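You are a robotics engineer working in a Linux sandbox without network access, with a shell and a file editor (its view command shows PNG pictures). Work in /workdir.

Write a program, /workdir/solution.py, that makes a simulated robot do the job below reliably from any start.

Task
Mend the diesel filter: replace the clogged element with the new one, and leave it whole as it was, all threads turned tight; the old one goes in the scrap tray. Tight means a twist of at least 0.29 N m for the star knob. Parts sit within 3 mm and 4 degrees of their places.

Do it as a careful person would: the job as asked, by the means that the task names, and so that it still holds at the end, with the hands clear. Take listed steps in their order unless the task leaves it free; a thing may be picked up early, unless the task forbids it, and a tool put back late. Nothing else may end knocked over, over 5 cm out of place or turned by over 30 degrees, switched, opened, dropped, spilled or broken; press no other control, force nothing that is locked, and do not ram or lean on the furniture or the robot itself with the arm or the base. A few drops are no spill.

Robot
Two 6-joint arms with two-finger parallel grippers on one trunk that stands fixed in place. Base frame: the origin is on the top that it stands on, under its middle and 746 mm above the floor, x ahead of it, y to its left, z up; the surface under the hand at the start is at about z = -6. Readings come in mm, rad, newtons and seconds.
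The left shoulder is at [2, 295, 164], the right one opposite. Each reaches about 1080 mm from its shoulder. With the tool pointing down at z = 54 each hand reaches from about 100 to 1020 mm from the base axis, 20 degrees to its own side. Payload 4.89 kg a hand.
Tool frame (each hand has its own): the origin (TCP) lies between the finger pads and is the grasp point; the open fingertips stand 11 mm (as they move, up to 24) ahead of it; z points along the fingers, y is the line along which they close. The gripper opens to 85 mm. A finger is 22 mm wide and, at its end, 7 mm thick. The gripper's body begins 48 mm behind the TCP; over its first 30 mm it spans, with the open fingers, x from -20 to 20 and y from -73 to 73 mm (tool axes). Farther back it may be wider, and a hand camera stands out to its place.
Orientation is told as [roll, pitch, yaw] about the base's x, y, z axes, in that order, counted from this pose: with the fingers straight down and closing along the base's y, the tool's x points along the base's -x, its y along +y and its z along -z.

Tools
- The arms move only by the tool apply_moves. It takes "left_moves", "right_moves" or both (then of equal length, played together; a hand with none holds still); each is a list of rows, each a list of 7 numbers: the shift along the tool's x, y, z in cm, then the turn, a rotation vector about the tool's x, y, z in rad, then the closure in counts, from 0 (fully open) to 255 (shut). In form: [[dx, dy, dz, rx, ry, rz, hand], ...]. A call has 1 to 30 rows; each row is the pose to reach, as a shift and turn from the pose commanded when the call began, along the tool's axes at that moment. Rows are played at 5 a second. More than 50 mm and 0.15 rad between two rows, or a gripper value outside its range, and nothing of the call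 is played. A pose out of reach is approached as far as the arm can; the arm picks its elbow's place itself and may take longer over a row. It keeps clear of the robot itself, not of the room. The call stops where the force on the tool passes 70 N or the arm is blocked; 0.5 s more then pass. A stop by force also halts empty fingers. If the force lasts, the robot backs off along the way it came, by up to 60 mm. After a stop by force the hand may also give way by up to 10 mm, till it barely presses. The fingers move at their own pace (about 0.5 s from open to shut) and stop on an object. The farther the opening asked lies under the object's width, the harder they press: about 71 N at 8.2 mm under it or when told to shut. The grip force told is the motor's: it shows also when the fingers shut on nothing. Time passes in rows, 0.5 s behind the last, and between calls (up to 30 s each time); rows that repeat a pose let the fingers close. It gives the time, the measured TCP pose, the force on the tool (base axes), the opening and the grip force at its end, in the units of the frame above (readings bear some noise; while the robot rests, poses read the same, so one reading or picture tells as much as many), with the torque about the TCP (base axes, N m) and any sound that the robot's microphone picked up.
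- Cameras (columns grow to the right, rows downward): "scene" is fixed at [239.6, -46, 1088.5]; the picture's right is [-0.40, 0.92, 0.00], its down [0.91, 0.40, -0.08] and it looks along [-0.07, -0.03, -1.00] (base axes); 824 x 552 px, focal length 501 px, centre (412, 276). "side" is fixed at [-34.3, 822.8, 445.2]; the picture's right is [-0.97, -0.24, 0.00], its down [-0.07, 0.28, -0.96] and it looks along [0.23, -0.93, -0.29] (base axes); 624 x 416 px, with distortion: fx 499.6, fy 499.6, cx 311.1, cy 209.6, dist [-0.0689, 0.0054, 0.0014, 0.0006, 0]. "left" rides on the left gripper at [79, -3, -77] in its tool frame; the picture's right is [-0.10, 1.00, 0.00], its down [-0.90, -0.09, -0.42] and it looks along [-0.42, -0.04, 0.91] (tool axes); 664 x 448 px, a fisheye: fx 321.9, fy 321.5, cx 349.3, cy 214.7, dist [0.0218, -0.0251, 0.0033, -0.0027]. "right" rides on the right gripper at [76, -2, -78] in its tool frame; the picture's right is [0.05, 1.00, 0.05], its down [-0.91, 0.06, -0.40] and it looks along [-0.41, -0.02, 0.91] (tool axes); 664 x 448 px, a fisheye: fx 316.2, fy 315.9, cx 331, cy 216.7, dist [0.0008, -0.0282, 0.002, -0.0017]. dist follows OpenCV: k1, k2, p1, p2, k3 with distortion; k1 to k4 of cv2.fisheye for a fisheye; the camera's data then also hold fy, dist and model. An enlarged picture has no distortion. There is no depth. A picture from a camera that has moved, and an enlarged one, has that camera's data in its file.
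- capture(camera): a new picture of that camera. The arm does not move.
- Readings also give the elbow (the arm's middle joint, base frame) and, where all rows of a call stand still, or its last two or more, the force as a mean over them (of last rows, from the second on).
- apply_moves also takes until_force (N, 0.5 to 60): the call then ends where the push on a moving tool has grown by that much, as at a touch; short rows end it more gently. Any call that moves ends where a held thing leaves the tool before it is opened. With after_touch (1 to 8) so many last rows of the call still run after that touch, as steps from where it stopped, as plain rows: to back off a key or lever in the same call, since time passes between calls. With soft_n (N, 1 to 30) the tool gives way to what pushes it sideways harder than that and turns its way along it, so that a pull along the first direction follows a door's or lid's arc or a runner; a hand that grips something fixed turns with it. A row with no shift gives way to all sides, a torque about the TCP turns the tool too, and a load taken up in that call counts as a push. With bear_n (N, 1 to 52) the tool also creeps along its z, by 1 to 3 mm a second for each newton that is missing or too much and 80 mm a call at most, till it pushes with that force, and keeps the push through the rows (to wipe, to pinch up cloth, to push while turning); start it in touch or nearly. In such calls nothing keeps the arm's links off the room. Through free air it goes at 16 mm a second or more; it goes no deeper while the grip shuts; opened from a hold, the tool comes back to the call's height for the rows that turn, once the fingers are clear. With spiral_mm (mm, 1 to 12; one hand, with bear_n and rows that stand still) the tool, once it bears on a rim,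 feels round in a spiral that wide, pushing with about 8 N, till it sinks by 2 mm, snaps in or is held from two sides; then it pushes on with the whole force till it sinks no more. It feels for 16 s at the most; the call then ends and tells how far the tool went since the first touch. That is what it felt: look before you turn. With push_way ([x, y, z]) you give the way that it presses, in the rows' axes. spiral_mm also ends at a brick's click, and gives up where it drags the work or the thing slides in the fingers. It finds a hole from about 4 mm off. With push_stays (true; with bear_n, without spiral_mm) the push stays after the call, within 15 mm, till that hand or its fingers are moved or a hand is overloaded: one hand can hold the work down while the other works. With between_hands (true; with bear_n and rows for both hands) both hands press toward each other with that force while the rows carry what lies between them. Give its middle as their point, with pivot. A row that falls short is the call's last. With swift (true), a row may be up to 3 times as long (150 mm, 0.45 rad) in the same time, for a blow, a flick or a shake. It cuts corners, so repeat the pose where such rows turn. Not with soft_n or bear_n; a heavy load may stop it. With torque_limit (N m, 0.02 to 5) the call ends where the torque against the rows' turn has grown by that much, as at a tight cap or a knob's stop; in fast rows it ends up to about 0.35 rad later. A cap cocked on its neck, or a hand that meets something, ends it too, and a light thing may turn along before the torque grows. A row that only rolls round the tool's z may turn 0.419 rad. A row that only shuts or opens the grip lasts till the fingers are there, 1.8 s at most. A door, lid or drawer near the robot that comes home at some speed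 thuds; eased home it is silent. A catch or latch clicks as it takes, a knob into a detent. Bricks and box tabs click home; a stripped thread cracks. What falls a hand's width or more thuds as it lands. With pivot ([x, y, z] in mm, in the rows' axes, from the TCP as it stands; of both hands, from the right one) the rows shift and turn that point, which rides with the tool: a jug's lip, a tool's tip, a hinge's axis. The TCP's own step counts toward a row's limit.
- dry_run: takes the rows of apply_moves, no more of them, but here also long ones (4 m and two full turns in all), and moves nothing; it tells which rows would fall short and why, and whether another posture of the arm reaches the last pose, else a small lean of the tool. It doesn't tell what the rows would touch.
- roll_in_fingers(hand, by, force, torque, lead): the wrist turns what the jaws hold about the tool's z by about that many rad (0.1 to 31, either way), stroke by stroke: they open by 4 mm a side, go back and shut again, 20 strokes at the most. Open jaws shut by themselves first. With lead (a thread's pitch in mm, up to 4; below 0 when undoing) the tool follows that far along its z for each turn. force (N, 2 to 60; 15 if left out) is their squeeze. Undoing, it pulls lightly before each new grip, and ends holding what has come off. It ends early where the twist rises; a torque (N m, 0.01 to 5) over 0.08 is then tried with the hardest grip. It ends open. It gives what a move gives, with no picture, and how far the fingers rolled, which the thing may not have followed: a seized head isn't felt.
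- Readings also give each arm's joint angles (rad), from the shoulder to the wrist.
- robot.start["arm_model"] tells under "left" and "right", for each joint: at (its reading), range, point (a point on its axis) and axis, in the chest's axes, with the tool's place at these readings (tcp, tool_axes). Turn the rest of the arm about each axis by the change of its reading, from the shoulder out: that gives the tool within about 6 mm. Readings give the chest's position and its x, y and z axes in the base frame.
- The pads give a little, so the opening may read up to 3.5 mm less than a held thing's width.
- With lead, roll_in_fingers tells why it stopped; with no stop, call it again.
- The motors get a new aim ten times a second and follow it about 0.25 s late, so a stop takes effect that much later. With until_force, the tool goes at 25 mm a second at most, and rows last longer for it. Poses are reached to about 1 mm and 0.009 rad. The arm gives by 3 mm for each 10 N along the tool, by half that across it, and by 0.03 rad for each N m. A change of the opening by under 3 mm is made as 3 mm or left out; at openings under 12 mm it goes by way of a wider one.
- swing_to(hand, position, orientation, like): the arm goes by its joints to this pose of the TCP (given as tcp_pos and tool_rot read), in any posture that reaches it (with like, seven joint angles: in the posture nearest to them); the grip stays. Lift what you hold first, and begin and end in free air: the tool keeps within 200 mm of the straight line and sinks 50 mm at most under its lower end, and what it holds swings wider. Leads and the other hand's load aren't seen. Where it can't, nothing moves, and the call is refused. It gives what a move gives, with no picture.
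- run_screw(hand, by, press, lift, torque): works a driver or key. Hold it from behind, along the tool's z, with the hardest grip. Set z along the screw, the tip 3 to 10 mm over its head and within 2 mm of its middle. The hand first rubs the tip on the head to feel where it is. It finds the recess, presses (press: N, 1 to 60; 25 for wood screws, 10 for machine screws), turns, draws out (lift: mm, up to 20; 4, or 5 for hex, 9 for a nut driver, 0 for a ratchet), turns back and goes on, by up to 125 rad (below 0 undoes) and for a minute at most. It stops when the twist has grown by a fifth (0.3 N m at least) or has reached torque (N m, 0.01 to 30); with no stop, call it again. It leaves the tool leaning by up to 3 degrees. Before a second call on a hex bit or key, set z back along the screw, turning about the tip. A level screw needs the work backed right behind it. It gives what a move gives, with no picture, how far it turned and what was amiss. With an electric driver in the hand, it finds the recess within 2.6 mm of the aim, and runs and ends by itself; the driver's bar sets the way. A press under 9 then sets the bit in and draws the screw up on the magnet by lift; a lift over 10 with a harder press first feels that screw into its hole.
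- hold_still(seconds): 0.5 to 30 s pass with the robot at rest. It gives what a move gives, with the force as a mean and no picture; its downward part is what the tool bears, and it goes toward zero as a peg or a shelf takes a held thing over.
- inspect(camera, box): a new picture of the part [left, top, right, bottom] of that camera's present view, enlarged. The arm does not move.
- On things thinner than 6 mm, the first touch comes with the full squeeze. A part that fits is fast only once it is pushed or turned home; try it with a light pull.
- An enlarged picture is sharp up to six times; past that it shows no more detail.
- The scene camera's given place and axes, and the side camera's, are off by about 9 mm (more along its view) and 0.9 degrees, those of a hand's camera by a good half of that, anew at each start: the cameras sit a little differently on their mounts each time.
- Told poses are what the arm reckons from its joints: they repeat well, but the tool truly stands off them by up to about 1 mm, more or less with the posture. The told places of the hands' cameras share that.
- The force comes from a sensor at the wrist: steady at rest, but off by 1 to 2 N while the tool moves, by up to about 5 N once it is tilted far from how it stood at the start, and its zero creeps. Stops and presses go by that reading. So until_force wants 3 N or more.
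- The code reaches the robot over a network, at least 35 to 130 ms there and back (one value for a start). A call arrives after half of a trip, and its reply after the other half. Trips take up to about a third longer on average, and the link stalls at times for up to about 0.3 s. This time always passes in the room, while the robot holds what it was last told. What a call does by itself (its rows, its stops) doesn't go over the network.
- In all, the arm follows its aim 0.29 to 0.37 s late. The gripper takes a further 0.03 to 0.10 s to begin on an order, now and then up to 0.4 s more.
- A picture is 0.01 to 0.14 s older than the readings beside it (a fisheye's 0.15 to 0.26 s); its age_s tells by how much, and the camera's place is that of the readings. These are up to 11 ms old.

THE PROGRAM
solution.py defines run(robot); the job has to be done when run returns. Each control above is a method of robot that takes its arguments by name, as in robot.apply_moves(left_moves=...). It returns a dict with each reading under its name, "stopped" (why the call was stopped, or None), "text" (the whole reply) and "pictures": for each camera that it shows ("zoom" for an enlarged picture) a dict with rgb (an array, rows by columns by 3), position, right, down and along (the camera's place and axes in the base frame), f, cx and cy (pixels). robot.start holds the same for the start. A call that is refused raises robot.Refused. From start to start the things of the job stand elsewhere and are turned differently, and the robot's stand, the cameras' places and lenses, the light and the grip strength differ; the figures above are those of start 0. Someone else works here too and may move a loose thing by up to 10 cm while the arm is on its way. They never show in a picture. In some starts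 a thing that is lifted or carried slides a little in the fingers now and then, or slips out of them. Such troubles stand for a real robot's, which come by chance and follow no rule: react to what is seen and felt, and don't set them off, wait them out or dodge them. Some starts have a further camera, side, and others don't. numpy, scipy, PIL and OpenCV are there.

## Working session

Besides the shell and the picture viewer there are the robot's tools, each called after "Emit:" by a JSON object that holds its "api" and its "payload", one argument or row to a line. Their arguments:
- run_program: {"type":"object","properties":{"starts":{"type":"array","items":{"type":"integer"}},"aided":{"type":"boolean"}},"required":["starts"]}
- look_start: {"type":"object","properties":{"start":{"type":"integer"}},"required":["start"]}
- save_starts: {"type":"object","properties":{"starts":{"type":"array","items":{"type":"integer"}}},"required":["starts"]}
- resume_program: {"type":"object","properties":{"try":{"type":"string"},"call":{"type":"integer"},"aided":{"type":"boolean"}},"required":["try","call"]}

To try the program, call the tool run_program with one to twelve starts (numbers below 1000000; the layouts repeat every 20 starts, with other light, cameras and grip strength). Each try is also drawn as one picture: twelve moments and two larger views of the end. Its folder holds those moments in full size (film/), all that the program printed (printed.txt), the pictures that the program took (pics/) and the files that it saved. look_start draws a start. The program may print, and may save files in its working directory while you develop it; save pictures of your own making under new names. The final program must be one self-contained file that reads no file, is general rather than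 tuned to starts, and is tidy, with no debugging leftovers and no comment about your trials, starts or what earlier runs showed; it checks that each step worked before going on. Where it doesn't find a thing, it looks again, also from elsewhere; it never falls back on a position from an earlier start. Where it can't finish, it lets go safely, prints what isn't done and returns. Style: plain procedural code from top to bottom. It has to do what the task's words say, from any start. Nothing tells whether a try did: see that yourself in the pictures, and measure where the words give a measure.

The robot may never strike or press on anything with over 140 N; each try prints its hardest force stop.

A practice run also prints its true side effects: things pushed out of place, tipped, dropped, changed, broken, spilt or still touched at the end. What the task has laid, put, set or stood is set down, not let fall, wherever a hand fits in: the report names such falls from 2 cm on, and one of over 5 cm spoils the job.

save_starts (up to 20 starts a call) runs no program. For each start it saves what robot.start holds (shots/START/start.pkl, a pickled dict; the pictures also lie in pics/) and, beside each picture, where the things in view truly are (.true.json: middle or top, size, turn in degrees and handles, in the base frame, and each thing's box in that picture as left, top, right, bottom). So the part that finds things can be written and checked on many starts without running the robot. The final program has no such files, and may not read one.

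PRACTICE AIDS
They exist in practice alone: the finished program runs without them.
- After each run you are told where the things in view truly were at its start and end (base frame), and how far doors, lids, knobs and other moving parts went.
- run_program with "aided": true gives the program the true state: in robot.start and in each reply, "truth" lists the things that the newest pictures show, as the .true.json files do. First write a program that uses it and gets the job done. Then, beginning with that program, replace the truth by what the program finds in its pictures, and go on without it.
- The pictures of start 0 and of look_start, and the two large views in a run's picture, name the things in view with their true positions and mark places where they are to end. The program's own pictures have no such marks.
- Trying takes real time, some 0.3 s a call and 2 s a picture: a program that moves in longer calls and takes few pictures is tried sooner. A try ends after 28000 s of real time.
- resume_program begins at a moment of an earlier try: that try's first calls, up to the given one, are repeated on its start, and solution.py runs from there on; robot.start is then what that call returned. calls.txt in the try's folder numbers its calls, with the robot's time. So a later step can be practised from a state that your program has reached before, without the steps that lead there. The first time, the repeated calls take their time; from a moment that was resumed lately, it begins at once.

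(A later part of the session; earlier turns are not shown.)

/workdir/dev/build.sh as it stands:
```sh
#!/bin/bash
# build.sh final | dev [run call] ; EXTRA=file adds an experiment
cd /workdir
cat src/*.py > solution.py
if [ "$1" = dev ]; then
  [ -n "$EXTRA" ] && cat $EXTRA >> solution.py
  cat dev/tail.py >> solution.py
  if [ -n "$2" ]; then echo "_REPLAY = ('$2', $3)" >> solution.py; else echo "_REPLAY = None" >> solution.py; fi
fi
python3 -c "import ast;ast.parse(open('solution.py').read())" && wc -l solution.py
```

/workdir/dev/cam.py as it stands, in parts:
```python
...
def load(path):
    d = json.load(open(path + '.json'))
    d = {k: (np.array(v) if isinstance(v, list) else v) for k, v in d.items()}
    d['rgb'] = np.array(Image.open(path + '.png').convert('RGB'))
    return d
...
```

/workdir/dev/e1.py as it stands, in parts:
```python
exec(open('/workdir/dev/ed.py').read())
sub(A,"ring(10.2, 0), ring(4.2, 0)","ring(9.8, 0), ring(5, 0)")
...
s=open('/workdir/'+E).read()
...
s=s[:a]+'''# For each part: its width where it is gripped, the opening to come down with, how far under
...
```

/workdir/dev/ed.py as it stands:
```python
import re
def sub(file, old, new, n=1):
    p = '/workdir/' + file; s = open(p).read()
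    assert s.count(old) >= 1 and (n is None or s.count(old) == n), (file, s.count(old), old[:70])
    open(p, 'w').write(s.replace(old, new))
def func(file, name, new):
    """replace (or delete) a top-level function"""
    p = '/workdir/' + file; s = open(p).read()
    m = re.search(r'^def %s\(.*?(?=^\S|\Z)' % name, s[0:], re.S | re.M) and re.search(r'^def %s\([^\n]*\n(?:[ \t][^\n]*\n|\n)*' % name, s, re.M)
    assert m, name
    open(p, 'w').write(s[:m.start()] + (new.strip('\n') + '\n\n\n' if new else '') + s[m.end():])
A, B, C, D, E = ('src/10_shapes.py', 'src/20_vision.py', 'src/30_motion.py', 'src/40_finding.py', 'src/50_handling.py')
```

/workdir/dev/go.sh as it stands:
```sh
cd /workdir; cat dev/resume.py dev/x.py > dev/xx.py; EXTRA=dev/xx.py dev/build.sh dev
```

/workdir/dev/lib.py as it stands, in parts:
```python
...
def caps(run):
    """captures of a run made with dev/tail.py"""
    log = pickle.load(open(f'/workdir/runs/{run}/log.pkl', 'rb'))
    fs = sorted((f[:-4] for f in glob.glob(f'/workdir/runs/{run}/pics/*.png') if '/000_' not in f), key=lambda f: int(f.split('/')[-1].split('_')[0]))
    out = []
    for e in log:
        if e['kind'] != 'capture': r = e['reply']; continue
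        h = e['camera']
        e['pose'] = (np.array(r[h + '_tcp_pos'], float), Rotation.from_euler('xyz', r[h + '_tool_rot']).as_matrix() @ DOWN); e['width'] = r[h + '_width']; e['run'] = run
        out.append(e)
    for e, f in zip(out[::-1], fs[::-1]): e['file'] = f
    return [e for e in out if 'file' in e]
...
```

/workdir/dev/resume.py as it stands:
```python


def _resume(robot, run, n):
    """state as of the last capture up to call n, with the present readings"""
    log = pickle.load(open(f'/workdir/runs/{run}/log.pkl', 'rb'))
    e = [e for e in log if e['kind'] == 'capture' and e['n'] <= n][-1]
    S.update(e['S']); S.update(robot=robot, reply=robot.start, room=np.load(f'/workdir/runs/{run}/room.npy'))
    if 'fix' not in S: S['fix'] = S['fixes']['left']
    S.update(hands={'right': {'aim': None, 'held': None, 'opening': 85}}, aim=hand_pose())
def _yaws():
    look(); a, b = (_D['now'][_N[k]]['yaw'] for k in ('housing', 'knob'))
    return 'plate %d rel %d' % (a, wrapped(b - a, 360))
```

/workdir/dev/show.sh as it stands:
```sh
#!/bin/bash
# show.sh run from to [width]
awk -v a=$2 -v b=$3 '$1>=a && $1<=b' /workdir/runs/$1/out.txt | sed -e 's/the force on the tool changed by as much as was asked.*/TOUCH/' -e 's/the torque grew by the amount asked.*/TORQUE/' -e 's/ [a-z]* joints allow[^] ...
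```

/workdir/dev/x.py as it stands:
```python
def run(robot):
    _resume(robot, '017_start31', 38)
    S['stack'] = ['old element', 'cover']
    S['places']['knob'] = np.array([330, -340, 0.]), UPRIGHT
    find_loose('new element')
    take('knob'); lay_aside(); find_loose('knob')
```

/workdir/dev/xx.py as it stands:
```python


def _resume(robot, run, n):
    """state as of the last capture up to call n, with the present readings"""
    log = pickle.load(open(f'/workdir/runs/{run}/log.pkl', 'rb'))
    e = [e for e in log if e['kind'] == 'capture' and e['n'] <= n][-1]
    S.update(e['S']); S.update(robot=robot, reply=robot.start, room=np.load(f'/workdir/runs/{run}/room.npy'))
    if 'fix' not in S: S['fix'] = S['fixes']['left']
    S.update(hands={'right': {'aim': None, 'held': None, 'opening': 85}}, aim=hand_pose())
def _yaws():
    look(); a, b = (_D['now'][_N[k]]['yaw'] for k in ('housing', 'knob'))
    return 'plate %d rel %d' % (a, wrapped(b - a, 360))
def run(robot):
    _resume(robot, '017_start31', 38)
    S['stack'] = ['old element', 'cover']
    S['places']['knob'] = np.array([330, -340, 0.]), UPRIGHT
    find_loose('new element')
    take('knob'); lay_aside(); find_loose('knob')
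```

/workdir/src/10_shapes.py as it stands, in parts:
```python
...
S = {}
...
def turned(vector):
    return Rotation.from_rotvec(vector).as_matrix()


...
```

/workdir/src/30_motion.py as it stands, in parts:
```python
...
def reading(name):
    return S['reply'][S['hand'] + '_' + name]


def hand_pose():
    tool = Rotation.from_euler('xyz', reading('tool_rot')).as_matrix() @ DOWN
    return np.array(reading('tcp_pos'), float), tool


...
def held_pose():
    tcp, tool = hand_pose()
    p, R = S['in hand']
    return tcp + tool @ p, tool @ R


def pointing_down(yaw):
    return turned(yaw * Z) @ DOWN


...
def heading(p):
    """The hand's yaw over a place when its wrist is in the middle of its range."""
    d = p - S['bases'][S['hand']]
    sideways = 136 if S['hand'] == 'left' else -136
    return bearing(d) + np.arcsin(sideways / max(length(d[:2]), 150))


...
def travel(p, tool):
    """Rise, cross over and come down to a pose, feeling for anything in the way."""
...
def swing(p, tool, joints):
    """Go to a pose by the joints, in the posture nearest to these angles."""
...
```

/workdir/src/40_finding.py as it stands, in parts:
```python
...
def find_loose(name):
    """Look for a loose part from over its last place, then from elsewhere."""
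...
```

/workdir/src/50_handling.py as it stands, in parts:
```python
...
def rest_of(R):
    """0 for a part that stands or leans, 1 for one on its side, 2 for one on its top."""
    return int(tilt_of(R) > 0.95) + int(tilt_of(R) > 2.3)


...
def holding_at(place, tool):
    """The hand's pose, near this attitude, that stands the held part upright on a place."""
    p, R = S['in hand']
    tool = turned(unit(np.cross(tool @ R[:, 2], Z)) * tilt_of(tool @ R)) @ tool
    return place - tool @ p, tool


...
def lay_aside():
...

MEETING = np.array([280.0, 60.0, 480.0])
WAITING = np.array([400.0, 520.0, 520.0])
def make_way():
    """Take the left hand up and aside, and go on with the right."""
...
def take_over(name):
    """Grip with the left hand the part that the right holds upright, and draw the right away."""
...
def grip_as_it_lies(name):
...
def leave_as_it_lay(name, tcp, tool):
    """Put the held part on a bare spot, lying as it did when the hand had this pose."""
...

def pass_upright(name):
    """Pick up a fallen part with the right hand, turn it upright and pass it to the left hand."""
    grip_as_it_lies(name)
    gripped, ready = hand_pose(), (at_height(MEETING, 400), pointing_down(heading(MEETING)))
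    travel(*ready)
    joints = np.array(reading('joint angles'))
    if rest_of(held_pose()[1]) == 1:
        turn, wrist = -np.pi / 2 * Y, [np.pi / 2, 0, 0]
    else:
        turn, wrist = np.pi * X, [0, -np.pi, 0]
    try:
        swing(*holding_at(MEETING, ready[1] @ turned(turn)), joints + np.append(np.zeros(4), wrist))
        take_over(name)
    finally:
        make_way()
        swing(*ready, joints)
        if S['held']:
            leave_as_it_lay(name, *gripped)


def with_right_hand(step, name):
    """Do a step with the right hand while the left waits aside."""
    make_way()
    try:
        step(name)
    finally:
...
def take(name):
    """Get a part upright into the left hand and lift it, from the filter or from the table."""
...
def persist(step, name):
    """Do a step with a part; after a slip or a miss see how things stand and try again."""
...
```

```bash
cd /workdir && dev/show.sh 020_start31 8 46 200
```

```text
 8 317 = search [0.8]
 8 317 = search_fallen [0.8]
 8 317 = see_loose knob True [ 225.42 -394.89 20. ] [ 0.03 -0.03 -1. ] err [nan nan nan] None
 8 317 > bring_near knob
 8 317 > come_down_on knob -3.8062641731251343
 9 317 . 3 [225.0,-394.0,49.9] [0.012,0.042,2.677] F [0.8,-0.1,-0.2] Tz 0.02 w 64.4 0.1 
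 10 320 . 2 {'uf': 6} [225.4,-394.8,19.4] [0.013,0.04,2.677] F [0.4,0.4,-0.4] Tz 0.01 w 64.4 0.0 
 11 323 . 1 [225.4,-394.8,19.7] [0.013,0.04,2.677] F [0.7,0.2,-0.7] Tz 0.01 w 41.2 69.6 
 11 325 > leave_as_it_lay knob
 11 325 = free_spot [170. 60. -4.82]
 12 325 . 11 [225.3,-394.4,217.0] [0.011,0.04,2.677] F [0.1,-0.9,-1.1] Tz 0.0 w 41.2 69.8 
 13 328 . 23 [168.8,60.4,216.0] [0.012,0.039,-0.904] F [0.6,0.4,-1.1] Tz 0.02 w 40.4 65.4 
 14 333 . 6 {'uf': 8} [170.3,59.7,35.5] [0.012,0.037,-0.904] F [1.1,0.3,-1.0] Tz 0.02 w 40.4 64.7 
 15 341 . 11 {'uf': 5} [170.1,59.8,19.2] [0.012,0.037,-0.904] F [0.6,0.4,0.0] Tz 0.01 w 40.4 64.9 row 11: TOUCH
 16 344 . 1 [170.1,59.8,19.2] [0.012,0.037,-0.904] F [0.7,0.5,-0.9] Tz 0.02 w 64.0 0.1 
 17 345 . 11 [170.0,59.8,217.5] [0.012,0.037,-0.904] F [0.6,0.4,-0.8] Tz -0.01 w 64.0 0.1 
 17 348 > find_loose knob
 18 348 . 2 [169.7,60.0,227.8] [0.0,0.0,-0.904] F [0.1,0.8,-1.0] Tz 0.0 w 64.0 0.1 
 19 349 = search [0.42,0.4,0.39,0.39,0.38,0.36,0.36,0.31]
 19 349 = search_fallen [0.87]
 19 349 = see_loose knob True [173.71 53.62 21.71] [ 0.1 -0.12 -0.99] err [ 1.01 -0.87 1.41] 180
 20 349 . 2 [175.5,52.3,217.2] [0.001,0.0,-0.904] F [0.4,-0.1,-0.5] Tz -0.01 w 64.0 0.1 
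 21 352 . 5 {'uf': 8} [174.7,52.2,62.9] [0.001,0.0,-0.904] F [0.5,0.7,-0.4] Tz 0.01 w 64.0 0.1 
 22 359 = search [0.4,0.39,0.39,0.31,0.3,0.29,0.29,0.28]
 22 359 = search_fallen [0.87]
 22 359 = see_loose knob True [174.99 52.42 19.91] [-0.01 0.02 -1. ] err [ 0.85 -0.37 -0.55] 180
 22 359 > with_right_hand knob
 23 359 . 9 [174.5,52.6,379.8] [0.001,0.0,-0.904] F [0.7,0.5,-1.2] Tz -0.01 w 64.0 0.0 
 24 364 . 17 [400.8,520.6,519.8] [0.004,0.005,0.677] F [0.6,0.1,-0.7] Tz 0.0 w 64.0 0.1 
 24 368 > pass_upright knob
 24 368 > come_down_on knob 1.0484407537425644
 25 368 . 24 [471.2,-692.0,401.1] [0.003,0.012,-0.913] F [-0.1,-0.3,0.2] Tz 0.01 w 64.4 0.3 
 26 374 . 24 [212.2,40.7,401.1] [0.021,-0.005,0.873] F [0.2,0.4,0.0] Tz 0.0 w 64.4 0.1 
 27 379 . 2 [175.4,50.7,401.2] [0.019,-0.006,0.953] F [0.0,0.3,0.6] Tz 0.0 w 64.4 0.0 
 28 380 . 6 [175.8,50.9,217.4] [0.019,-0.006,0.953] F [-0.2,0.4,0.4] Tz 0.01 w 64.4 0.0 
 29 382 . 6 {'uf': 8} [176.0,51.6,49.4] [0.019,-0.006,0.953] F [0.1,-0.1,0.3] Tz 0.01 w 64.4 0.1 
 30 390 . 2 {'uf': 6} [175.6,52.3,19.2] [0.019,-0.006,0.953] F [-0.4,0.1,0.2] Tz 0.01 w 64.4 0.0 
 31 392 . 1 [175.6,52.4,19.2] [0.019,-0.006,0.953] F [-0.3,0.3,0.4] Tz 0.0 w 41.2 69.9 
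 32 394 . 11 [175.5,51.8,217.4] [0.019,-0.006,0.953] F [-0.4,0.1,-1.1] Tz 0.0 w 41.2 69.6 
 33 397 . 7 [279.6,59.7,400.1] [-0.003,0.0,0.885] F [-0.3,0.4,-0.9] Tz 0.0 w 41.2 69.7 
 35 399 . 0 [0.887,0.052,0.0,1.382,1.435,1.574,0.002] [279.5,59.7,400.0] [-0.003,-0.001,0.885] F [-0.4,0.2,-0.7] Tz 0.0 w 41.2 70.1 
 36 400 . 1 [279.5,59.7,400.0] [-0.003,0.0,0.885] F [-0.4,0.4,-0.6] Tz 0.01 w 41.2 69.9 
 36 401 > leave_as_it_lay knob
 36 401 = free_spot [170. 60. -4.82]
 37 401 . 4 [170.5,61.2,400.4] [0.025,-0.005,1.063] F [0.0,0.3,-0.2] Tz 0.01 w 41.2 69.3 
 38 403 . 6 [170.4,60.1,217.6] [0.021,-0.007,1.063] F [0.0,-0.8,0.0] Tz 0.03 w 41.2 69.7 
 39 405 . 6 {'uf': 8} [170.1,60.3,34.6] [0.021,-0.007,1.063] F [-0.1,0.0,0.1] Tz 0.02 w 40.8 69.6 
 40 413 . 11 {'uf': 5} [170.2,60.4,19.3] [0.021,-0.007,1.063] F [-0.1,0.0,1.0] Tz 0.01 w 40.8 69.5 row 11 (right hand): TOUCH
 41 416 . 1 [170.2,60.4,19.3] [0.021,-0.007,1.063] F [0.3,-0.1,0.5] Tz 0.0 w 64.4 0.1 
 42 417 . 11 [169.9,60.4,217.8] [0.021,-0.007,1.063] F [0.0,-0.1,-0.3] Tz -0.01 w 64.4 0.0 
 42 420 !! pass_upright Refused('it found no way there; nothing moved')
 42 420 > park
 43 420 . 6 [169.9,60.4,400.7] [0.021,-0.007,1.063] F [-0.2,-0.3,0.0] Tz 0.01 w 64.4 0.0 
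 44 422 . 24 [503.1,-640.5,401.2] [0.002,0.009,-0.74] F [-0.1,0.7,0.1] Tz -0.01 w 64.4 0.1 
 45 427 . 24 [-260.0,-801.9,401.0] [-0.003,0.003,-2.539] F [0.3,-0.7,0.2] Tz 0.02 w 64.4 0.1 
 46 433 . 3 [-315.5,-750.1,400.2] [-0.002,0.002,-2.696] F [0.3,0.1,0.4] Tz 0.01 w 64.4 0.0 
```

```bash
cd /workdir && python3 - <<'EOF'
import json,glob,os
for d in sorted(glob.glob('shots/*'),key=lambda s:int(s.split('/')[-1])):
    th={}
    for f in glob.glob(d+'/pics/*.true.json'):
        j=json.load(open(f)); j=j if isinstance(j,list) else j.get('things',j)
        for t in j: th[t['name']]=t
    g=lambda n,k: th.get(n,{}).get(k)
    print(d.split('/')[-1], 'H',g('diesel filter housing','centre')[:2], 'L',g('leaflet','centre'),g('leaflet','size'),g('leaflet','yaw'),[ (n,t.get('centre'),t.get('size')) for n,t in th.items() if n not in ('diesel filter housing','leaflet','element','clogged element','filter cover','star knob','scrap','scrap tray')])
EOF
```

```text
0 H [214.0, -53.0] L [516.0, -66.0, 122.0] [406.0, 186.0, 256.0] -92.0 [('diesel element carton', [542.0, 360.0, 46.0], [75.0, 75.0, 104.0])]
1 H [142.0, -109.0] L [436.0, -132.0, 120.0] [407.0, 187.0, 257.0] -99.0 [('fuse chart', [791.0, -105.0, 121.0], [411.0, 188.0, 260.0])]
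2 H [440.0, -43.0] L [644.0, 50.0, 120.0] [391.0, 179.0, 247.0] -91.0 [('diesel element carton', [515.0, 458.0, 46.0], [72.0, 72.0, 100.0])]
3 H [223.0, -72.0] L [532.0, 64.0, 129.0] [431.0, 198.0, 272.0] -92.0 [('diesel element carton', [436.0, 362.0, 44.0], [75.0, 75.0, 103.0])]
4 H [283.0, -88.0] L [581.0, -175.0, 137.0] [441.0, 202.0, 278.0] -98.0 [('diesel element carton', [524.0, 275.0, 48.0], [73.0, 73.0, 98.0])]
5 H [330.0, -62.0] L [534.0, 118.0, 126.0] [417.0, 191.0, 263.0] -78.0 []
6 H [339.0, -34.0] L [653.0, 19.0, 141.0] [453.0, 208.0, 286.0] -92.0 [('diesel element carton', [585.0, 356.0, 46.0], [70.0, 70.0, 96.0]), ('fuse chart', [923.0, -163.0, 123.0], [397.0, 182.0, 251.0])]
7 H [391.0, -148.0] L [637.0, -80.0, 142.0] [453.0, 208.0, 286.0] -95.0 [('diesel element carton', [633.0, 263.0, 48.0], [67.0, 67.0, 99.0])]
8 H [295.0, -77.0] L [534.0, 92.0, 131.0] [437.0, 200.0, 276.0] -90.0 []
9 H [260.0, -42.0] L [466.0, 198.0, 122.0] [411.0, 188.0, 259.0] -81.0 []
10 H [328.0, 10.0] L [610.0, -2.0, 124.0] [395.0, 181.0, 250.0] -100.0 [('diesel element carton', [616.0, 381.0, 46.0], [68.0, 68.0, 94.0])]
11 H [376.0, -68.0] L [590.0, -52.0, 139.0] [453.0, 208.0, 286.0] -95.0 [('diesel element carton', [619.0, 354.0, 43.0], [70.0, 70.0, 96.0])]
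12 H [300.0, -46.0] L [529.0, -49.0, 127.0] [407.0, 187.0, 257.0] -96.0 []
13 H [218.0, -34.0] L [473.0, 105.0, 126.0] [425.0, 195.0, 268.0] -82.0 [('diesel element carton', [483.0, 408.0, 39.0], [70.0, 70.0, 93.0])]
14 H [268.0, 12.0] L [542.0, -26.0, 136.0] [448.0, 205.0, 283.0] -77.0 [('diesel element carton', [436.0, 393.0, 45.0], [66.0, 66.0, 100.0])]
15 H [299.0, 25.0] L [570.0, 69.0, 135.0] [447.0, 205.0, 282.0] -88.0 [('diesel element carton', [541.0, 409.0, 48.0], [71.0, 71.0, 108.0]), ('terminal spray can', [880.0, 537.0, 89.0], [71.0, 71.0, 190.0])]
16 H [308.0, -144.0] L [554.0, -71.0, 134.0] [427.0, 196.0, 269.0] -101.0 [('diesel element carton', [590.0, 317.0, 49.0], [69.0, 69.0, 99.0])]
17 H [383.0, -94.0] L [596.0, -28.0, 126.0] [425.0, 195.0, 269.0] -90.0 [('diesel element carton', [507.0, 275.0, 40.0], [74.0, 74.0, 97.0])]
18 H [353.0, 24.0] L [621.0, -16.0, 118.0] [388.0, 178.0, 245.0] -82.0 [('diesel element carton', [448.0, 451.0, 44.0], [75.0, 75.0, 98.0])]
19 H [226.0, -102.0] L [523.0, -1.0, 133.0] [449.0, 206.0, 283.0] -81.0 []
```

```bash
cd /workdir && cat > /tmp/e.py <<'EOF'
exec(open('/workdir/dev/ed.py').read())
sub(E, "MEETING = np.array([280.0, 60.0, 480.0])", "MEETING = np.array([280.0, 60.0, 500.0])")
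func(E, 'pass_upright', '''
def pass_upright(name):
    """Pick up a fallen part with the right hand, turn it upright and pass it to the left hand."""
    grip_as_it_lies(name)
    gripped, tool = hand_pose(), pointing_down(heading(MEETING))
    travel(MEETING, tool)
    joints = np.array(reading('joint angles'))
    if rest_of(held_pose()[1]) == 1:
        turn, wrist = -np.pi / 2 * Y, np.array([0, 0, 0, 0, np.pi / 2, 0, 0])
    else:
        turn, wrist = np.pi * X, np.array([0, 0, 0, 0, 0, -np.pi, 0])
    way_back = []
    try:
        for share in (1 / 3, 2 / 3, 1):
            pose = MEETING, tool @ turned(share * turn)
            way_back.insert(0, (*hand_pose(), np.array(reading('joint angles'))))
            swing(*(holding_at(*pose) if share == 1 else pose), joints + share * wrist)
        take_over(name)
    finally:
        make_way()
        for stop in way_back:
            swing(*stop)
        if S['held']:
            leave_as_it_lay(name, *gripped)
''')
EOF
python3 /tmp/e.py; dev/go.sh
```

```text
1543 solution.py
```

Emit:
{"api": "resume_program", "payload": {
  "try": "017_start31",
  "call": 142,
  "aided": true
}}

```text
start 31: the program crashed; ended at 412 s after 36 calls; force stops 0; side effects: none; picture: runs/021_start31/film.png
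truly, at the start (base frame, mm): diesel filter housing middle [376.0, -68.0, 80.0], turned -94.0 degrees; element middle [233.0, -273.0, 40.0], turned -27.0 degrees; filter cover middle [376.0, -68.0, 115.0], turned -94.0 degrees; star knob middle [376.0, -67.0, 157.0], turned 72.0 degrees; scrap top [331.0, 209.0, 0.0], turned -84.0 degrees; leaflet middle [590.0, -52.0, 139.0], turned -95.0 degrees; scrap tray middle [331.0, 209.0, 15.0], turned -84.0 degrees
truly, at the end (base frame, mm): diesel filter housing middle [377.0, -71.0, 80.0], turned -94.0 degrees; element middle [369.0, -279.0, 40.0], turned 19.0 degrees; filter cover middle [377.0, -71.0, 115.0], turned -94.0 degrees; star knob middle [479.0, 47.0, 16.0], turned 72.0 degrees; scrap top [331.0, 209.0, 0.0], turned -84.0 degrees
calls 36 cpu 8
Traceback (most recent call last):
  File "solution.py", line 1538, in run
    _run(_Robot(robot, _recorded(_REPLAY[0])[:_REPLAY[1] + 1] if _REPLAY else []))
    ~~~~^^^^^^^^^^^^^^^^^^^^^^^^^^^^^^^^^^^^^^^^^^^^^^^^^^^^^^^^^^^^^^^^^^^^^^^^^^
  File "solution.py", line 1458, in run
    take('knob'); lay_aside(); find_loose('knob')
    ~~~~^^^^^^^^
  File "solution.py", line 1516, in g
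    r = f(*a, **k)
  File "solution.py", line 1350, in take
    pick_up(name)
    ~~~~~~~^^^^^^
  File "solution.py", line 1516, in g
    r = f(*a, **k)
  File "solution.py", line 1043, in pick_up
    with_right_hand(pass_upright, name)
    ~~~~~~~~~~~~~~~^^^^^^^^^^^^^^^^^^^^
  File "solution.py", line 1516, in g
    r = f(*a, **k)
  File "solution.py", line 1248, in with_right_hand
    step(name)
    ~~~~^^^^^^
  File "solution.py", line 1516, in g
    r = f(*a, **k)
  File "solution.py", line 1223, in pass_upright
    travel(MEETING, tool)
    ~~~~~~^^^^^^^^^^^^^^^
  File "solution.py", line 617, in travel
    rise()
    ~~~~^^
  File "solution.py", line 612, in rise
    go(at_height(tcp, clear_height()), tool, step=20)
    ~~^^^^^^^^^^^^^^^^^^^^^^^^^^^^^^^^^^^^^^^^^^^^^^^
  File "solution.py", line 597, in go
    stopped = reach(p, tool, **options)
  File "solution.py", line 589, in reach
    stopped = play(rows + rows[-1:], **options)
  File "solution.py", line 559, in play
    raise Failed(f'the {name} slipped out of the fingers')
<run_path>.Failed: the knob slipped out of the fingers
```

```bash
cd /workdir && dev/show.sh 021_start31 28 36 200
```

```text
 28 381 . 6 [170.3,58.7,217.8] [0.018,-0.007,0.885] F [0.2,0.2,0.5] Tz 0.0 w 64.4 0.1 
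 29 383 . 6 {'uf': 8} [170.7,59.1,49.6] [0.018,-0.009,0.885] F [-0.1,0.0,0.8] Tz 0.03 w 64.4 0.1 
 30 391 . 2 {'uf': 6} [170.9,59.1,19.6] [0.018,-0.009,0.885] F [-0.1,0.2,0.3] Tz 0.03 w 64.4 0.0 
 31 393 . 1 [170.9,59.1,19.8] [0.018,-0.009,0.885] F [0.1,0.0,0.6] Tz 0.01 w 41.2 69.2 
 32 395 . 11 [171.2,58.7,217.8] [0.018,-0.009,0.885] F [-0.2,0.3,-0.3] Tz 0.01 w 13.3 3.6 heard: thud | row 11 (right hand): the held thing left the tool; the commanded pose is now the measured one
 32 398 !! pass_upright Failed('the knob slipped out of the fingers')
 32 398 > park
 33 398 . 6 [171.0,58.3,400.2] [0.018,-0.009,0.885] F [-0.1,0.0,0.1] Tz 0.0 w 0.0 56.1 
 34 400 . 24 [503.7,-640.4,401.0] [0.002,0.005,-0.827] F [0.1,0.2,0.4] Tz 0.0 w 0.0 55.8 
 35 405 . 24 [-259.0,-803.4,401.2] [0.004,0.003,-2.545] F [-0.1,0.0,0.0] Tz 0.01 w 0.0 56.6 
 36 411 . 3 [-315.9,-750.2,400.2] [-0.004,0.004,-2.7] F [0.3,-0.7,0.0] Tz 0.0 w 0.0 56.1 
```

View /workdir/runs/021_start31/film.png

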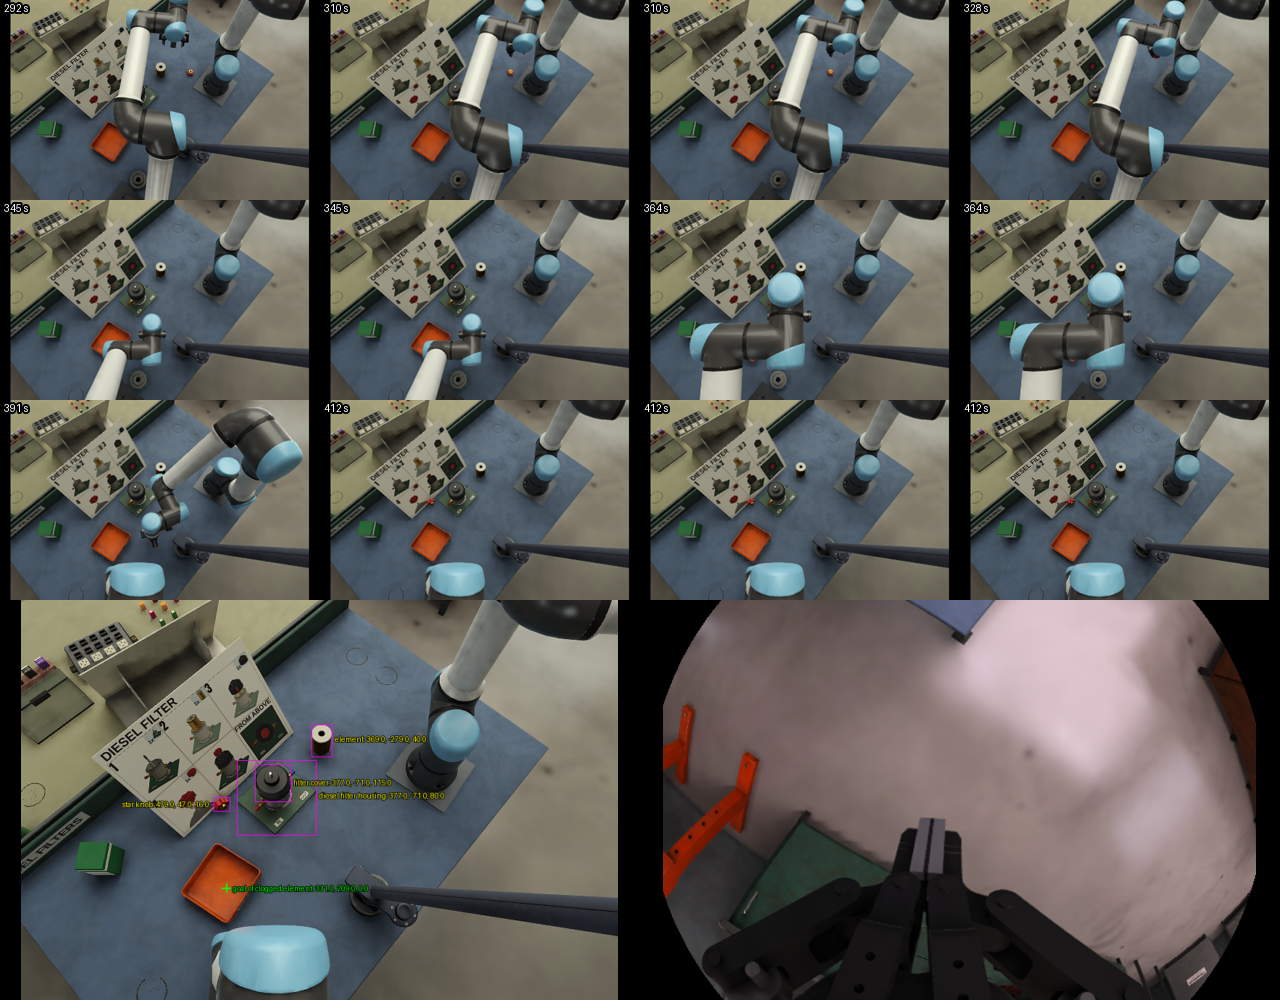

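```bash
cd /workdir && tail -2 runs/021_start31/calls.txt | cut -c1-100; cat > dev/x.py <<'EOF'
def run(robot):
    _resume(robot, '021_start31', 36)
    S['stack'] = ['old element', 'cover']
    persist(lambda n: (take(n), lay_aside(), find_loose(n)), 'knob')
EOF
dev/go.sh
```

```text
177 410.7 s apply_moves
178 412.1 s apply_moves
1541 solution.py
```

Emit:
{"api": "resume_program", "payload": {
  "try": "021_start31",
  "call": 178,
  "aided": true
}}

```text
start 31: the program ran to its end; ended at 486 s after 39 calls; force stops 0; side effects: none; picture: runs/022_start31/film.png
truly, at the start (base frame, mm): diesel filter housing middle [376.0, -68.0, 80.0], turned -94.0 degrees; element middle [233.0, -273.0, 40.0], turned -27.0 degrees; filter cover middle [376.0, -68.0, 115.0], turned -94.0 degrees; star knob middle [376.0, -67.0, 157.0], turned 72.0 degrees; scrap top [331.0, 209.0, 0.0], turned -84.0 degrees; leaflet middle [590.0, -52.0, 139.0], turned -95.0 degrees; scrap tray middle [331.0, 209.0, 15.0], turned -84.0 degrees
truly, at the end (base frame, mm): diesel filter housing middle [377.0, -71.0, 80.0], turned -94.0 degrees; element middle [369.0, -279.0, 40.0], turned 19.0 degrees; filter cover middle [377.0, -71.0, 115.0], turned -94.0 degrees; star knob middle [168.0, 62.0, 8.0], turned 92.0 degrees; scrap top [331.0, 209.0, 0.0], turned -84.0 degrees; timing gear middle [99.0, 269.0, 9.0], turned -79.0 degrees; scrap tray middle [331.0, 209.0, 15.0], turned -84.0 degrees
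Trying again: the knob slipped out of the fingers.
calls 39 cpu 3
```

```bash
cd /workdir && dev/show.sh 022_start31 0 40 200
```

```text
 0 411 > persist knob
 0 411 > take knob
 0 411 > pick_up knob
 0 411 > find_loose knob
 1 411 . 16 [169.9,59.4,420.2] [0.0,0.002,-0.906] F [0.8,0.3,-0.8] Tz 0.01 w 64.7 0.1 
 2 415 . 6 [170.5,59.0,227.8] [0.0,0.002,-0.904] F [0.9,0.2,-0.4] Tz 0.01 w 64.7 0.0 
 3 417 = search [0.83]
 3 417 = see_loose knob True [208.93 102.69 -4.79] [0. 0. 1.] err [ 1.93 -2.31 -0.33] 0
 4 417 . 7 [209.0,102.9,217.9] [0.0,-0.002,-0.136] F [1.4,0.2,-0.5] Tz 0.01 w 64.7 0.0 
 5 419 . 5 {'uf': 8} [209.2,102.3,60.6] [0.0,-0.002,-0.138] F [0.6,0.1,-0.2] Tz 0.01 w 64.7 0.0 
 6 426 = search [0.87]
 6 426 = see_loose knob True [209.07 103.13 -4.77] [0. 0. 1.] err [ 2.07 -1.87 -0.31] 0
 6 426 > come_down_on knob -0.1337411578709835
 7 426 . 3 [209.1,103.7,55.4] [0.0,0.0,0.052] F [0.9,0.1,-0.4] Tz 0.02 w 64.7 0.0 
 8 428 . 2 {'uf': 6} [209.4,103.5,26.0] [0.0,0.0,0.052] F [0.5,0.0,-1.0] Tz 0.02 w 64.7 0.0 
 9 430 = search [0.86]
 9 430 = see_loose knob True [209.26 103.53 -4.7 ] [0. 0. 1.] err [ 2.26 -1.47 -0.24] 0
 10 430 . 1 [209.4,103.4,26.2] [0.0,-0.002,0.052] F [0.9,-0.1,-1.0] Tz 0.01 w 41.2 69.9 
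 11 432 . 11 [209.3,103.5,108.8] [-0.002,-0.002,0.052] F [0.4,0.1,-1.0] Tz 0.01 w 0.0 37.8 row 5: the held thing left the tool; the commanded pose is now the measured one
 11 434 !! take Failed('the knob slipped out of the fingers')
 12 434 . 1 [209.3,103.5,108.6] [0.0,-0.002,0.052] F [0.5,0.1,-1.0] Tz 0.01 w 64.0 0.0 
 12 435 > check_seat knob
 13 435 . 7 [209.0,103.9,217.3] [0.0,-0.002,0.052] F [1.2,0.6,-0.5] Tz 0.0 w 64.0 0.1 
 14 437 . 9 [412.7,-106.6,227.5] [0.002,-0.002,-0.766] F [0.5,0.4,-0.4] Tz 0.01 w 64.0 0.0 
 15 440 = search [0.89]
 15 440 = see_knob_on_stud None true -4.0 plate -94.0 knob 139.0
 15 440 = search [0.89]
 15 440 = see_knob_on_stud None true -4.0 plate -94.0 knob 139.0
 15 440 = see_filter ['old element','cover'] False [377.23 -72.05 -4.82] err [ 0.23 -1.05 -0.82]
 16 440 . 8 [426.7,-70.1,227.5] [-0.002,-0.002,0.036] F [0.3,0.1,-0.6] Tz 0.01 w 64.0 0.0 
 17 443 = search [0.89]
 17 443 = see_knob_on_stud None true -4.0 plate -94.0 knob 139.0
 17 443 = search [0.89]
 17 443 = see_knob_on_stud None true -4.0 plate -94.0 knob 139.0
 17 443 = see_filter ['old element','cover'] False [377.23 -72.05 -4.82] err [ 0.23 -1.05 -0.82]
 17 443 > take knob
 17 443 > pick_up knob
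 17 443 > find_loose knob
 18 443 . 9 [209.0,103.7,227.4] [-0.001,0.002,-0.127] F [1.0,-0.2,-0.6] Tz 0.01 w 64.0 0.1 
 19 446 = search [0.85]
 19 446 = see_loose knob True [211.46 97.01 -4.79] [0. 0. 1.] err [ 2.46 -1.99 -0.33] 0
 20 446 . 2 [211.4,97.7,217.2] [0.0,0.002,-0.141] F [0.7,-0.1,-0.7] Tz 0.02 w 64.0 0.2 
 21 447 . 5 {'uf': 8} [212.0,96.7,60.9] [0.0,0.002,-0.141] F [1.7,0.4,0.0] Tz 0.02 w 64.0 0.0 
 22 454 = search [0.89]
 22 454 = see_loose knob True [211.55 97.47 -4.73] [0. 0. 1.] err [ 2.55 -1.53 -0.27] 0
 22 454 > come_down_on knob -0.14139712073931054
 23 454 . 2 [211.9,96.3,55.7] [0.0,0.001,-0.124] F [1.0,0.7,0.0] Tz 0.01 w 64.0 0.0 
 24 456 . 2 {'uf': 6} [211.7,96.7,26.0] [0.0,0.002,-0.126] F [0.9,0.6,-0.3] Tz 0.02 w 64.0 0.0 
 25 458 = search [0.87]
 25 458 = see_loose knob True [211.63 97.54 -4.65] [0. 0. 1.] err [ 2.63 -1.46 -0.19] 0
 26 458 . 1 [211.8,96.7,26.2] [0.0,0.002,-0.124] F [0.6,0.0,-0.4] Tz 0.03 w 41.2 69.8 
 27 459 . 11 [211.2,96.9,224.4] [0.0,0.002,-0.124] F [0.8,0.3,-1.7] Tz 0.0 w 40.8 68.7 
 27 462 > lay_aside
 27 462 = free_spot [170. 60. -4.82]
 28 462 . 8 [200.6,20.9,233.8] [0.004,-0.002,-0.906] F [0.7,0.8,-1.2] Tz 0.01 w 40.8 69.9 
 29 464 = is_bare True
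 29 464 > set_down
 30 464 . 3 [169.9,60.0,224.3] [0.003,-0.002,-0.904] F [1.4,-0.3,-0.4] Tz 0.02 w 40.8 69.8 
 31 466 . 5 {'uf': 8} [169.9,59.7,70.9] [0.003,-0.002,-0.904] F [1.1,0.6,-0.8] Tz 0.01 w 40.8 69.4 
 32 473 = see_held knob True [-0.3 -0.62 30.94] lean [0.11 0. ] err [-2.56 0.16 0.05] 0
 33 473 . 2 [169.8,59.9,66.0] [0.003,-0.002,-0.904] F [0.6,0.2,-0.3] Tz 0.02 w 40.8 70.0 
 34 475 . 2 {'uf': 5} [170.2,60.7,41.5] [-0.003,0.002,-0.904] F [0.9,0.6,-0.3] Tz 0.03 w 40.8 69.7 
 35 477 . 13 {'uf': 5} [170.3,60.5,26.3] [-0.003,0.002,-0.904] F [1.5,-0.1,0.8] Tz 0.02 w 40.8 69.8 row 10: TOUCH
 35 480 = lower_onto True gap 0.2
 36 480 . 1 [170.3,60.5,26.2] [-0.003,0.002,-0.904] F [1.3,0.0,0.0] Tz 0.02 w 64.4 0.1 
 37 481 . 11 [170.5,60.3,217.8] [-0.003,0.002,-0.904] F [1.0,0.1,-1.3] Tz 0.0 w 64.4 0.1 
 37 484 > find_loose knob
 38 484 . 2 [169.6,59.9,227.2] [-0.003,0.002,-0.904] F [0.8,0.2,-0.9] Tz 0.01 w 64.4 0.1 
 39 485 = search [0.82]
 39 485 = see_loose knob True [169.6 60.1 -4.81] [0. 0. 1.] err [ 1.6 -1.9 -0.35] 0
```

```bash
cd /workdir && tail -1 runs/020_start31/calls.txt | cut -c1-100; cat > dev/x.py <<'EOF'
def run(robot):
    _resume(robot, '020_start31', 22)
    S['stack'] = ['old element', 'cover']
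    take('knob'), lay_aside(), find_loose('knob')
EOF
dev/go.sh
```

```text
187 434.4 s apply_moves
1541 solution.py
```

Emit:
{"api": "resume_program", "payload": {
  "try": "020_start31",
  "call": 164,
  "aided": true
}}

```text
start 31: the program crashed; ended at 425 s after 20 calls; force stops 0; side effects: none; picture: runs/023_start31/film.png
truly, at the start (base frame, mm): diesel filter housing middle [376.0, -68.0, 80.0], turned -94.0 degrees; element middle [233.0, -273.0, 40.0], turned -27.0 degrees; filter cover middle [376.0, -68.0, 115.0], turned -94.0 degrees; star knob middle [376.0, -67.0, 157.0], turned 72.0 degrees; scrap top [331.0, 209.0, 0.0], turned -84.0 degrees; leaflet middle [590.0, -52.0, 139.0], turned -95.0 degrees; scrap tray middle [331.0, 209.0, 15.0], turned -84.0 degrees
truly, at the end (base frame, mm): diesel filter housing middle [377.0, -71.0, 80.0], turned -94.0 degrees; element middle [369.0, -279.0, 40.0], turned 19.0 degrees; filter cover middle [377.0, -71.0, 115.0], turned -94.0 degrees; star knob middle [161.0, 69.0, 8.0], turned -67.0 degrees; scrap top [331.0, 209.0, 0.0], turned -84.0 degrees
calls 20 cpu 4
Traceback (most recent call last):
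  File "solution.py", line 1536, in run
    _run(_Robot(robot, _recorded(_REPLAY[0])[:_REPLAY[1] + 1] if _REPLAY else []))
    ~~~~^^^^^^^^^^^^^^^^^^^^^^^^^^^^^^^^^^^^^^^^^^^^^^^^^^^^^^^^^^^^^^^^^^^^^^^^^^
  File "solution.py", line 1456, in run
    take('knob'), lay_aside(), find_loose('knob')
    ~~~~^^^^^^^^
  File "solution.py", line 1514, in g
    r = f(*a, **k)
  File "solution.py", line 1350, in take
    pick_up(name)
    ~~~~~~~^^^^^^
  File "solution.py", line 1514, in g
    r = f(*a, **k)
  File "solution.py", line 1043, in pick_up
    with_right_hand(pass_upright, name)
    ~~~~~~~~~~~~~~~^^^^^^^^^^^^^^^^^^^^
  File "solution.py", line 1514, in g
    r = f(*a, **k)
  File "solution.py", line 1248, in with_right_hand
    step(name)
    ~~~~^^^^^^
  File "solution.py", line 1514, in g
    r = f(*a, **k)
  File "solution.py", line 1223, in pass_upright
    travel(MEETING, tool)
    ~~~~~~^^^^^^^^^^^^^^^
  File "solution.py", line 617, in travel
    rise()
    ~~~~^^
  File "solution.py", line 612, in rise
    go(at_height(tcp, clear_height()), tool, step=20)
    ~~^^^^^^^^^^^^^^^^^^^^^^^^^^^^^^^^^^^^^^^^^^^^^^^
  File "solution.py", line 597, in go
    stopped = reach(p, tool, **options)
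  File "solution.py", line 589, in reach
    stopped = play(rows + rows[-1:], **options)
  File "solution.py", line 559, in play
    raise Failed(f'the {name} slipped out of the fingers')
<run_path>.Failed: the knob slipped out of the fingers
```

```bash
cd /workdir && cat > dev/x.py <<'EOF'
def run(robot):
    _resume(robot, '020_start31', 22)
    S['stack'] = ['old element', 'cover']
    persist(lambda n: (take(n), lay_aside(), find_loose(n)), 'knob')
EOF
python3 - <<'EOF'
exec(open('/workdir/dev/ed.py').read())
sub('dev/tail.py', "    finally:\n        pickle.dump", "    except Exception as e:\n        print('CRASH', repr(e), [(f.name, f.lineno) for f in traceback.extract_tb(e.__traceback__) if f.name != 'g'][-5:])\n    finally:\n        pickle.dump")
EOF
dev/go.sh
```

```text
1543 solution.py
```

Emit:
{"api": "resume_program", "payload": {
  "try": "020_start31",
  "call": 164,
  "aided": true
}}

```text
start 31: the program ran to its end; ended at 927 s after 195 calls; force stops 0; side effects: none; picture: runs/024_start31/film.png
truly, at the start (base frame, mm): diesel filter housing middle [376.0, -68.0, 80.0], turned -94.0 degrees; element middle [233.0, -273.0, 40.0], turned -27.0 degrees; filter cover middle [376.0, -68.0, 115.0], turned -94.0 degrees; star knob middle [376.0, -67.0, 157.0], turned 72.0 degrees; scrap top [331.0, 209.0, 0.0], turned -84.0 degrees; leaflet middle [590.0, -52.0, 139.0], turned -95.0 degrees; scrap tray middle [331.0, 209.0, 15.0], turned -84.0 degrees
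truly, at the end (base frame, mm): diesel filter housing middle [377.0, -71.0, 80.0], turned -94.0 degrees; element middle [369.0, -279.0, 40.0], turned 19.0 degrees; filter cover middle [377.0, -71.0, 115.0], turned -94.0 degrees; star knob middle [171.0, 64.0, 8.0], turned -27.0 degrees; scrap top [331.0, 209.0, 0.0], turned -84.0 degrees
Trying again: the knob slipped out of the fingers.
Trying again: it found no way there; nothing moved.
Trying again: it found no way there; nothing moved.
Trying again: it found no way there; nothing moved.
Trying again: it found no way there; nothing moved.
CRASH Refused('it found no way there; nothing moved') [('pass_upright', 1234), ('swing', 629), ('f', 1494), ('call', 68), ('_answer', 54)]
calls 195 cpu 24
```

```bash
cd /workdir && grep -n "pass_upright" runs/024_start31/out.txt | head -4; dev/show.sh 024_start31 38 56 200
```

```text
18:  8   382      > pass_upright knob
28: 16   410       !! pass_upright Failed('the knob slipped out of the fingers')
64: 33   458      > pass_upright knob
85: 51   511       !! pass_upright Refused('it found no way there; nothing moved')
 38 473 . 6 {'uf': 8} [210.1,85.7,50.1] [0.038,0.007,0.956] F [-0.2,-0.4,0.7] Tz 0.01 w 64.0 0.0 
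 39 480 . 2 {'uf': 6} [208.9,85.0,19.3] [0.038,0.007,0.956] F [-0.2,-0.1,0.7] Tz 0.03 w 64.0 0.1 
 40 483 . 1 [208.9,85.2,19.8] [0.039,0.005,0.956] F [0.0,-0.3,0.2] Tz 0.02 w 41.2 69.9 
 41 484 . 11 [208.9,85.4,217.4] [0.039,0.005,0.956] F [0.2,0.0,-0.7] Tz 0.0 w 41.2 70.1 
 42 487 . 9 [279.8,60.5,500.0] [0.004,0.002,0.879] F [-0.5,-0.1,-0.6] Tz 0.0 w 40.4 69.6 
 44 489 . 0 [0.883,0.122,0.0,1.038,1.161,1.567,0.003] [279.7,60.5,499.9] [0.004,0.0,0.879] F [-0.2,-0.1,-1.1] Tz 0.01 w 40.4 69.7 
 45 490 . 1 [279.7,60.6,499.9] [0.004,0.0,0.879] F [-0.1,-0.1,-0.9] Tz 0.01 w 40.4 70.1 
 45 491 > leave_as_it_lay knob
 45 491 = free_spot [170. 60. -4.82]
 46 491 . 5 [169.9,59.6,420.2] [0.037,0.003,1.065] F [0.6,0.2,0.0] Tz 0.0 w 40.4 69.8 
 47 493 . 7 [169.5,59.8,217.8] [0.037,0.003,1.065] F [-0.3,-0.4,0.0] Tz 0.01 w 40.4 70.2 
 48 495 . 6 {'uf': 8} [169.2,59.4,35.4] [0.037,0.003,1.065] F [0.0,0.0,0.0] Tz -0.01 w 40.4 69.5 
 49 504 . 12 {'uf': 5} [169.8,60.0,20.2] [0.037,0.003,1.065] F [0.1,-0.2,0.5] Tz 0.04 w 40.4 70.2 row 11 (right hand): TOUCH
 50 506 . 1 [168.9,59.4,20.0] [0.04,0.012,1.065] F [0.3,-0.3,0.2] Tz 0.03 w 64.0 0.1 
 51 508 . 11 [169.1,58.8,217.9] [0.04,0.01,1.065] F [-0.2,-0.2,-0.3] Tz -0.02 w 64.0 0.1 
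 51 511 !! pass_upright Refused('it found no way there; nothing moved')
 51 511 > park
 52 511 . 6 [170.1,57.9,400.1] [0.04,0.01,1.065] F [-0.1,0.2,0.3] Tz -0.01 w 64.0 0.1 
 53 512 . 24 [504.8,-639.0,399.5] [-0.011,0.021,-0.735] F [0.0,-0.3,0.1] Tz -0.04 w 64.0 0.1 
 54 518 . 24 [-258.4,-804.4,401.7] [-0.004,-0.004,-2.54] F [0.2,0.1,0.4] Tz 0.0 w 64.0 0.1 
 55 524 . 3 [-314.7,-749.9,400.6] [-0.002,-0.003,-2.693] F [0.9,-0.1,0.5] Tz 0.0 w 64.0 0.0 
 56 525 . 1 [400.6,520.6,519.5] [0.002,0.0,0.679] F [1.0,-0.4,-0.3] Tz 0.01 w 64.7 0.0 
 56 526 > check_seat knob
```

```bash
cd /workdir && sed -i 's/turn, wrist = np.pi \* X,/turn, wrist = -np.pi * X,/' src/50_handling.py; grep -n "^ 33\|^ 32\|^ 31" runs/024_start31/out.txt | cut -c1-120; cat > dev/x.py <<'EOF'
def run(robot):
    _resume(robot, '024_start31', 31)
    S['stack'] = ['old element', 'cover']
    n = 'knob'
    take(n), lay_aside(), find_loose(n)
EOF
dev/go.sh
```

```text
58: 31   450      = search [0.7, 0.37, 0.36, 0.36, 0.34, 0.34, 0.33, 0.32]
59: 31   450      = search_fallen [0.84]
60: 31   450     = see_loose knob True [209.75  84.91  20.14] [-0.03  0.01 -1.  ] err [nan nan nan] None
61: 31   450     > with_right_hand knob
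62: 32   450      . 9  [209.9, 85.5, 380.0] [-0.002, 0.004, -0.173] F [1.4, 0.3, -0.5] Tz 0.0 w 64.7 0.0 
63: 33   454      . 15  [400.6, 520.8, 519.6] [0.002, 0.0, 0.681] F [0.7, 0.4, -1.0] Tz 0.01 w 64.7 0.1 
64: 33   458      > pass_upright knob
65: 33   458       > come_down_on knob 1.021177375963991
1544 solution.py
```

Emit:
{"api": "resume_program", "payload": {
  "try": "024_start31",
  "call": 195,
  "aided": true
}}

```text
start 31: the program ran to its end; ended at 611 s after 48 calls; force stops 0; side effects: df knob is still touched; picture: runs/025_start31/film.png
truly, at the start (base frame, mm): diesel filter housing middle [376.0, -68.0, 80.0], turned -94.0 degrees; element middle [233.0, -273.0, 40.0], turned -27.0 degrees; filter cover middle [376.0, -68.0, 115.0], turned -94.0 degrees; star knob middle [376.0, -67.0, 157.0], turned 72.0 degrees; scrap top [331.0, 209.0, 0.0], turned -84.0 degrees; leaflet middle [590.0, -52.0, 139.0], turned -95.0 degrees; scrap tray middle [331.0, 209.0, 15.0], turned -84.0 degrees
truly, at the end (base frame, mm): diesel filter housing middle [377.0, -71.0, 80.0], turned -94.0 degrees; element middle [369.0, -279.0, 40.0], turned 19.0 degrees; filter cover middle [377.0, -71.0, 115.0], turned -94.0 degrees; star knob middle [-322.0, -751.0, 507.0], turned 88.0 degrees; scrap top [331.0, 209.0, 0.0], turned -84.0 degrees; scrap tray middle [331.0, 209.0, 15.0], turned -84.0 degrees; timing gear middle [99.0, 269.0, 9.0], turned -79.0 degrees; leaflet middle [590.0, -52.0, 139.0], turned -95.0 degrees; diesel element carton middle [619.0, 354.0, 43.0], turned -143.0 degrees
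CRASH Failed('the knob does not stay in place') [('run', 1537), ('run', 1457), ('take', 1350), ('pick_up', 1048)]
calls 48 cpu 55
```

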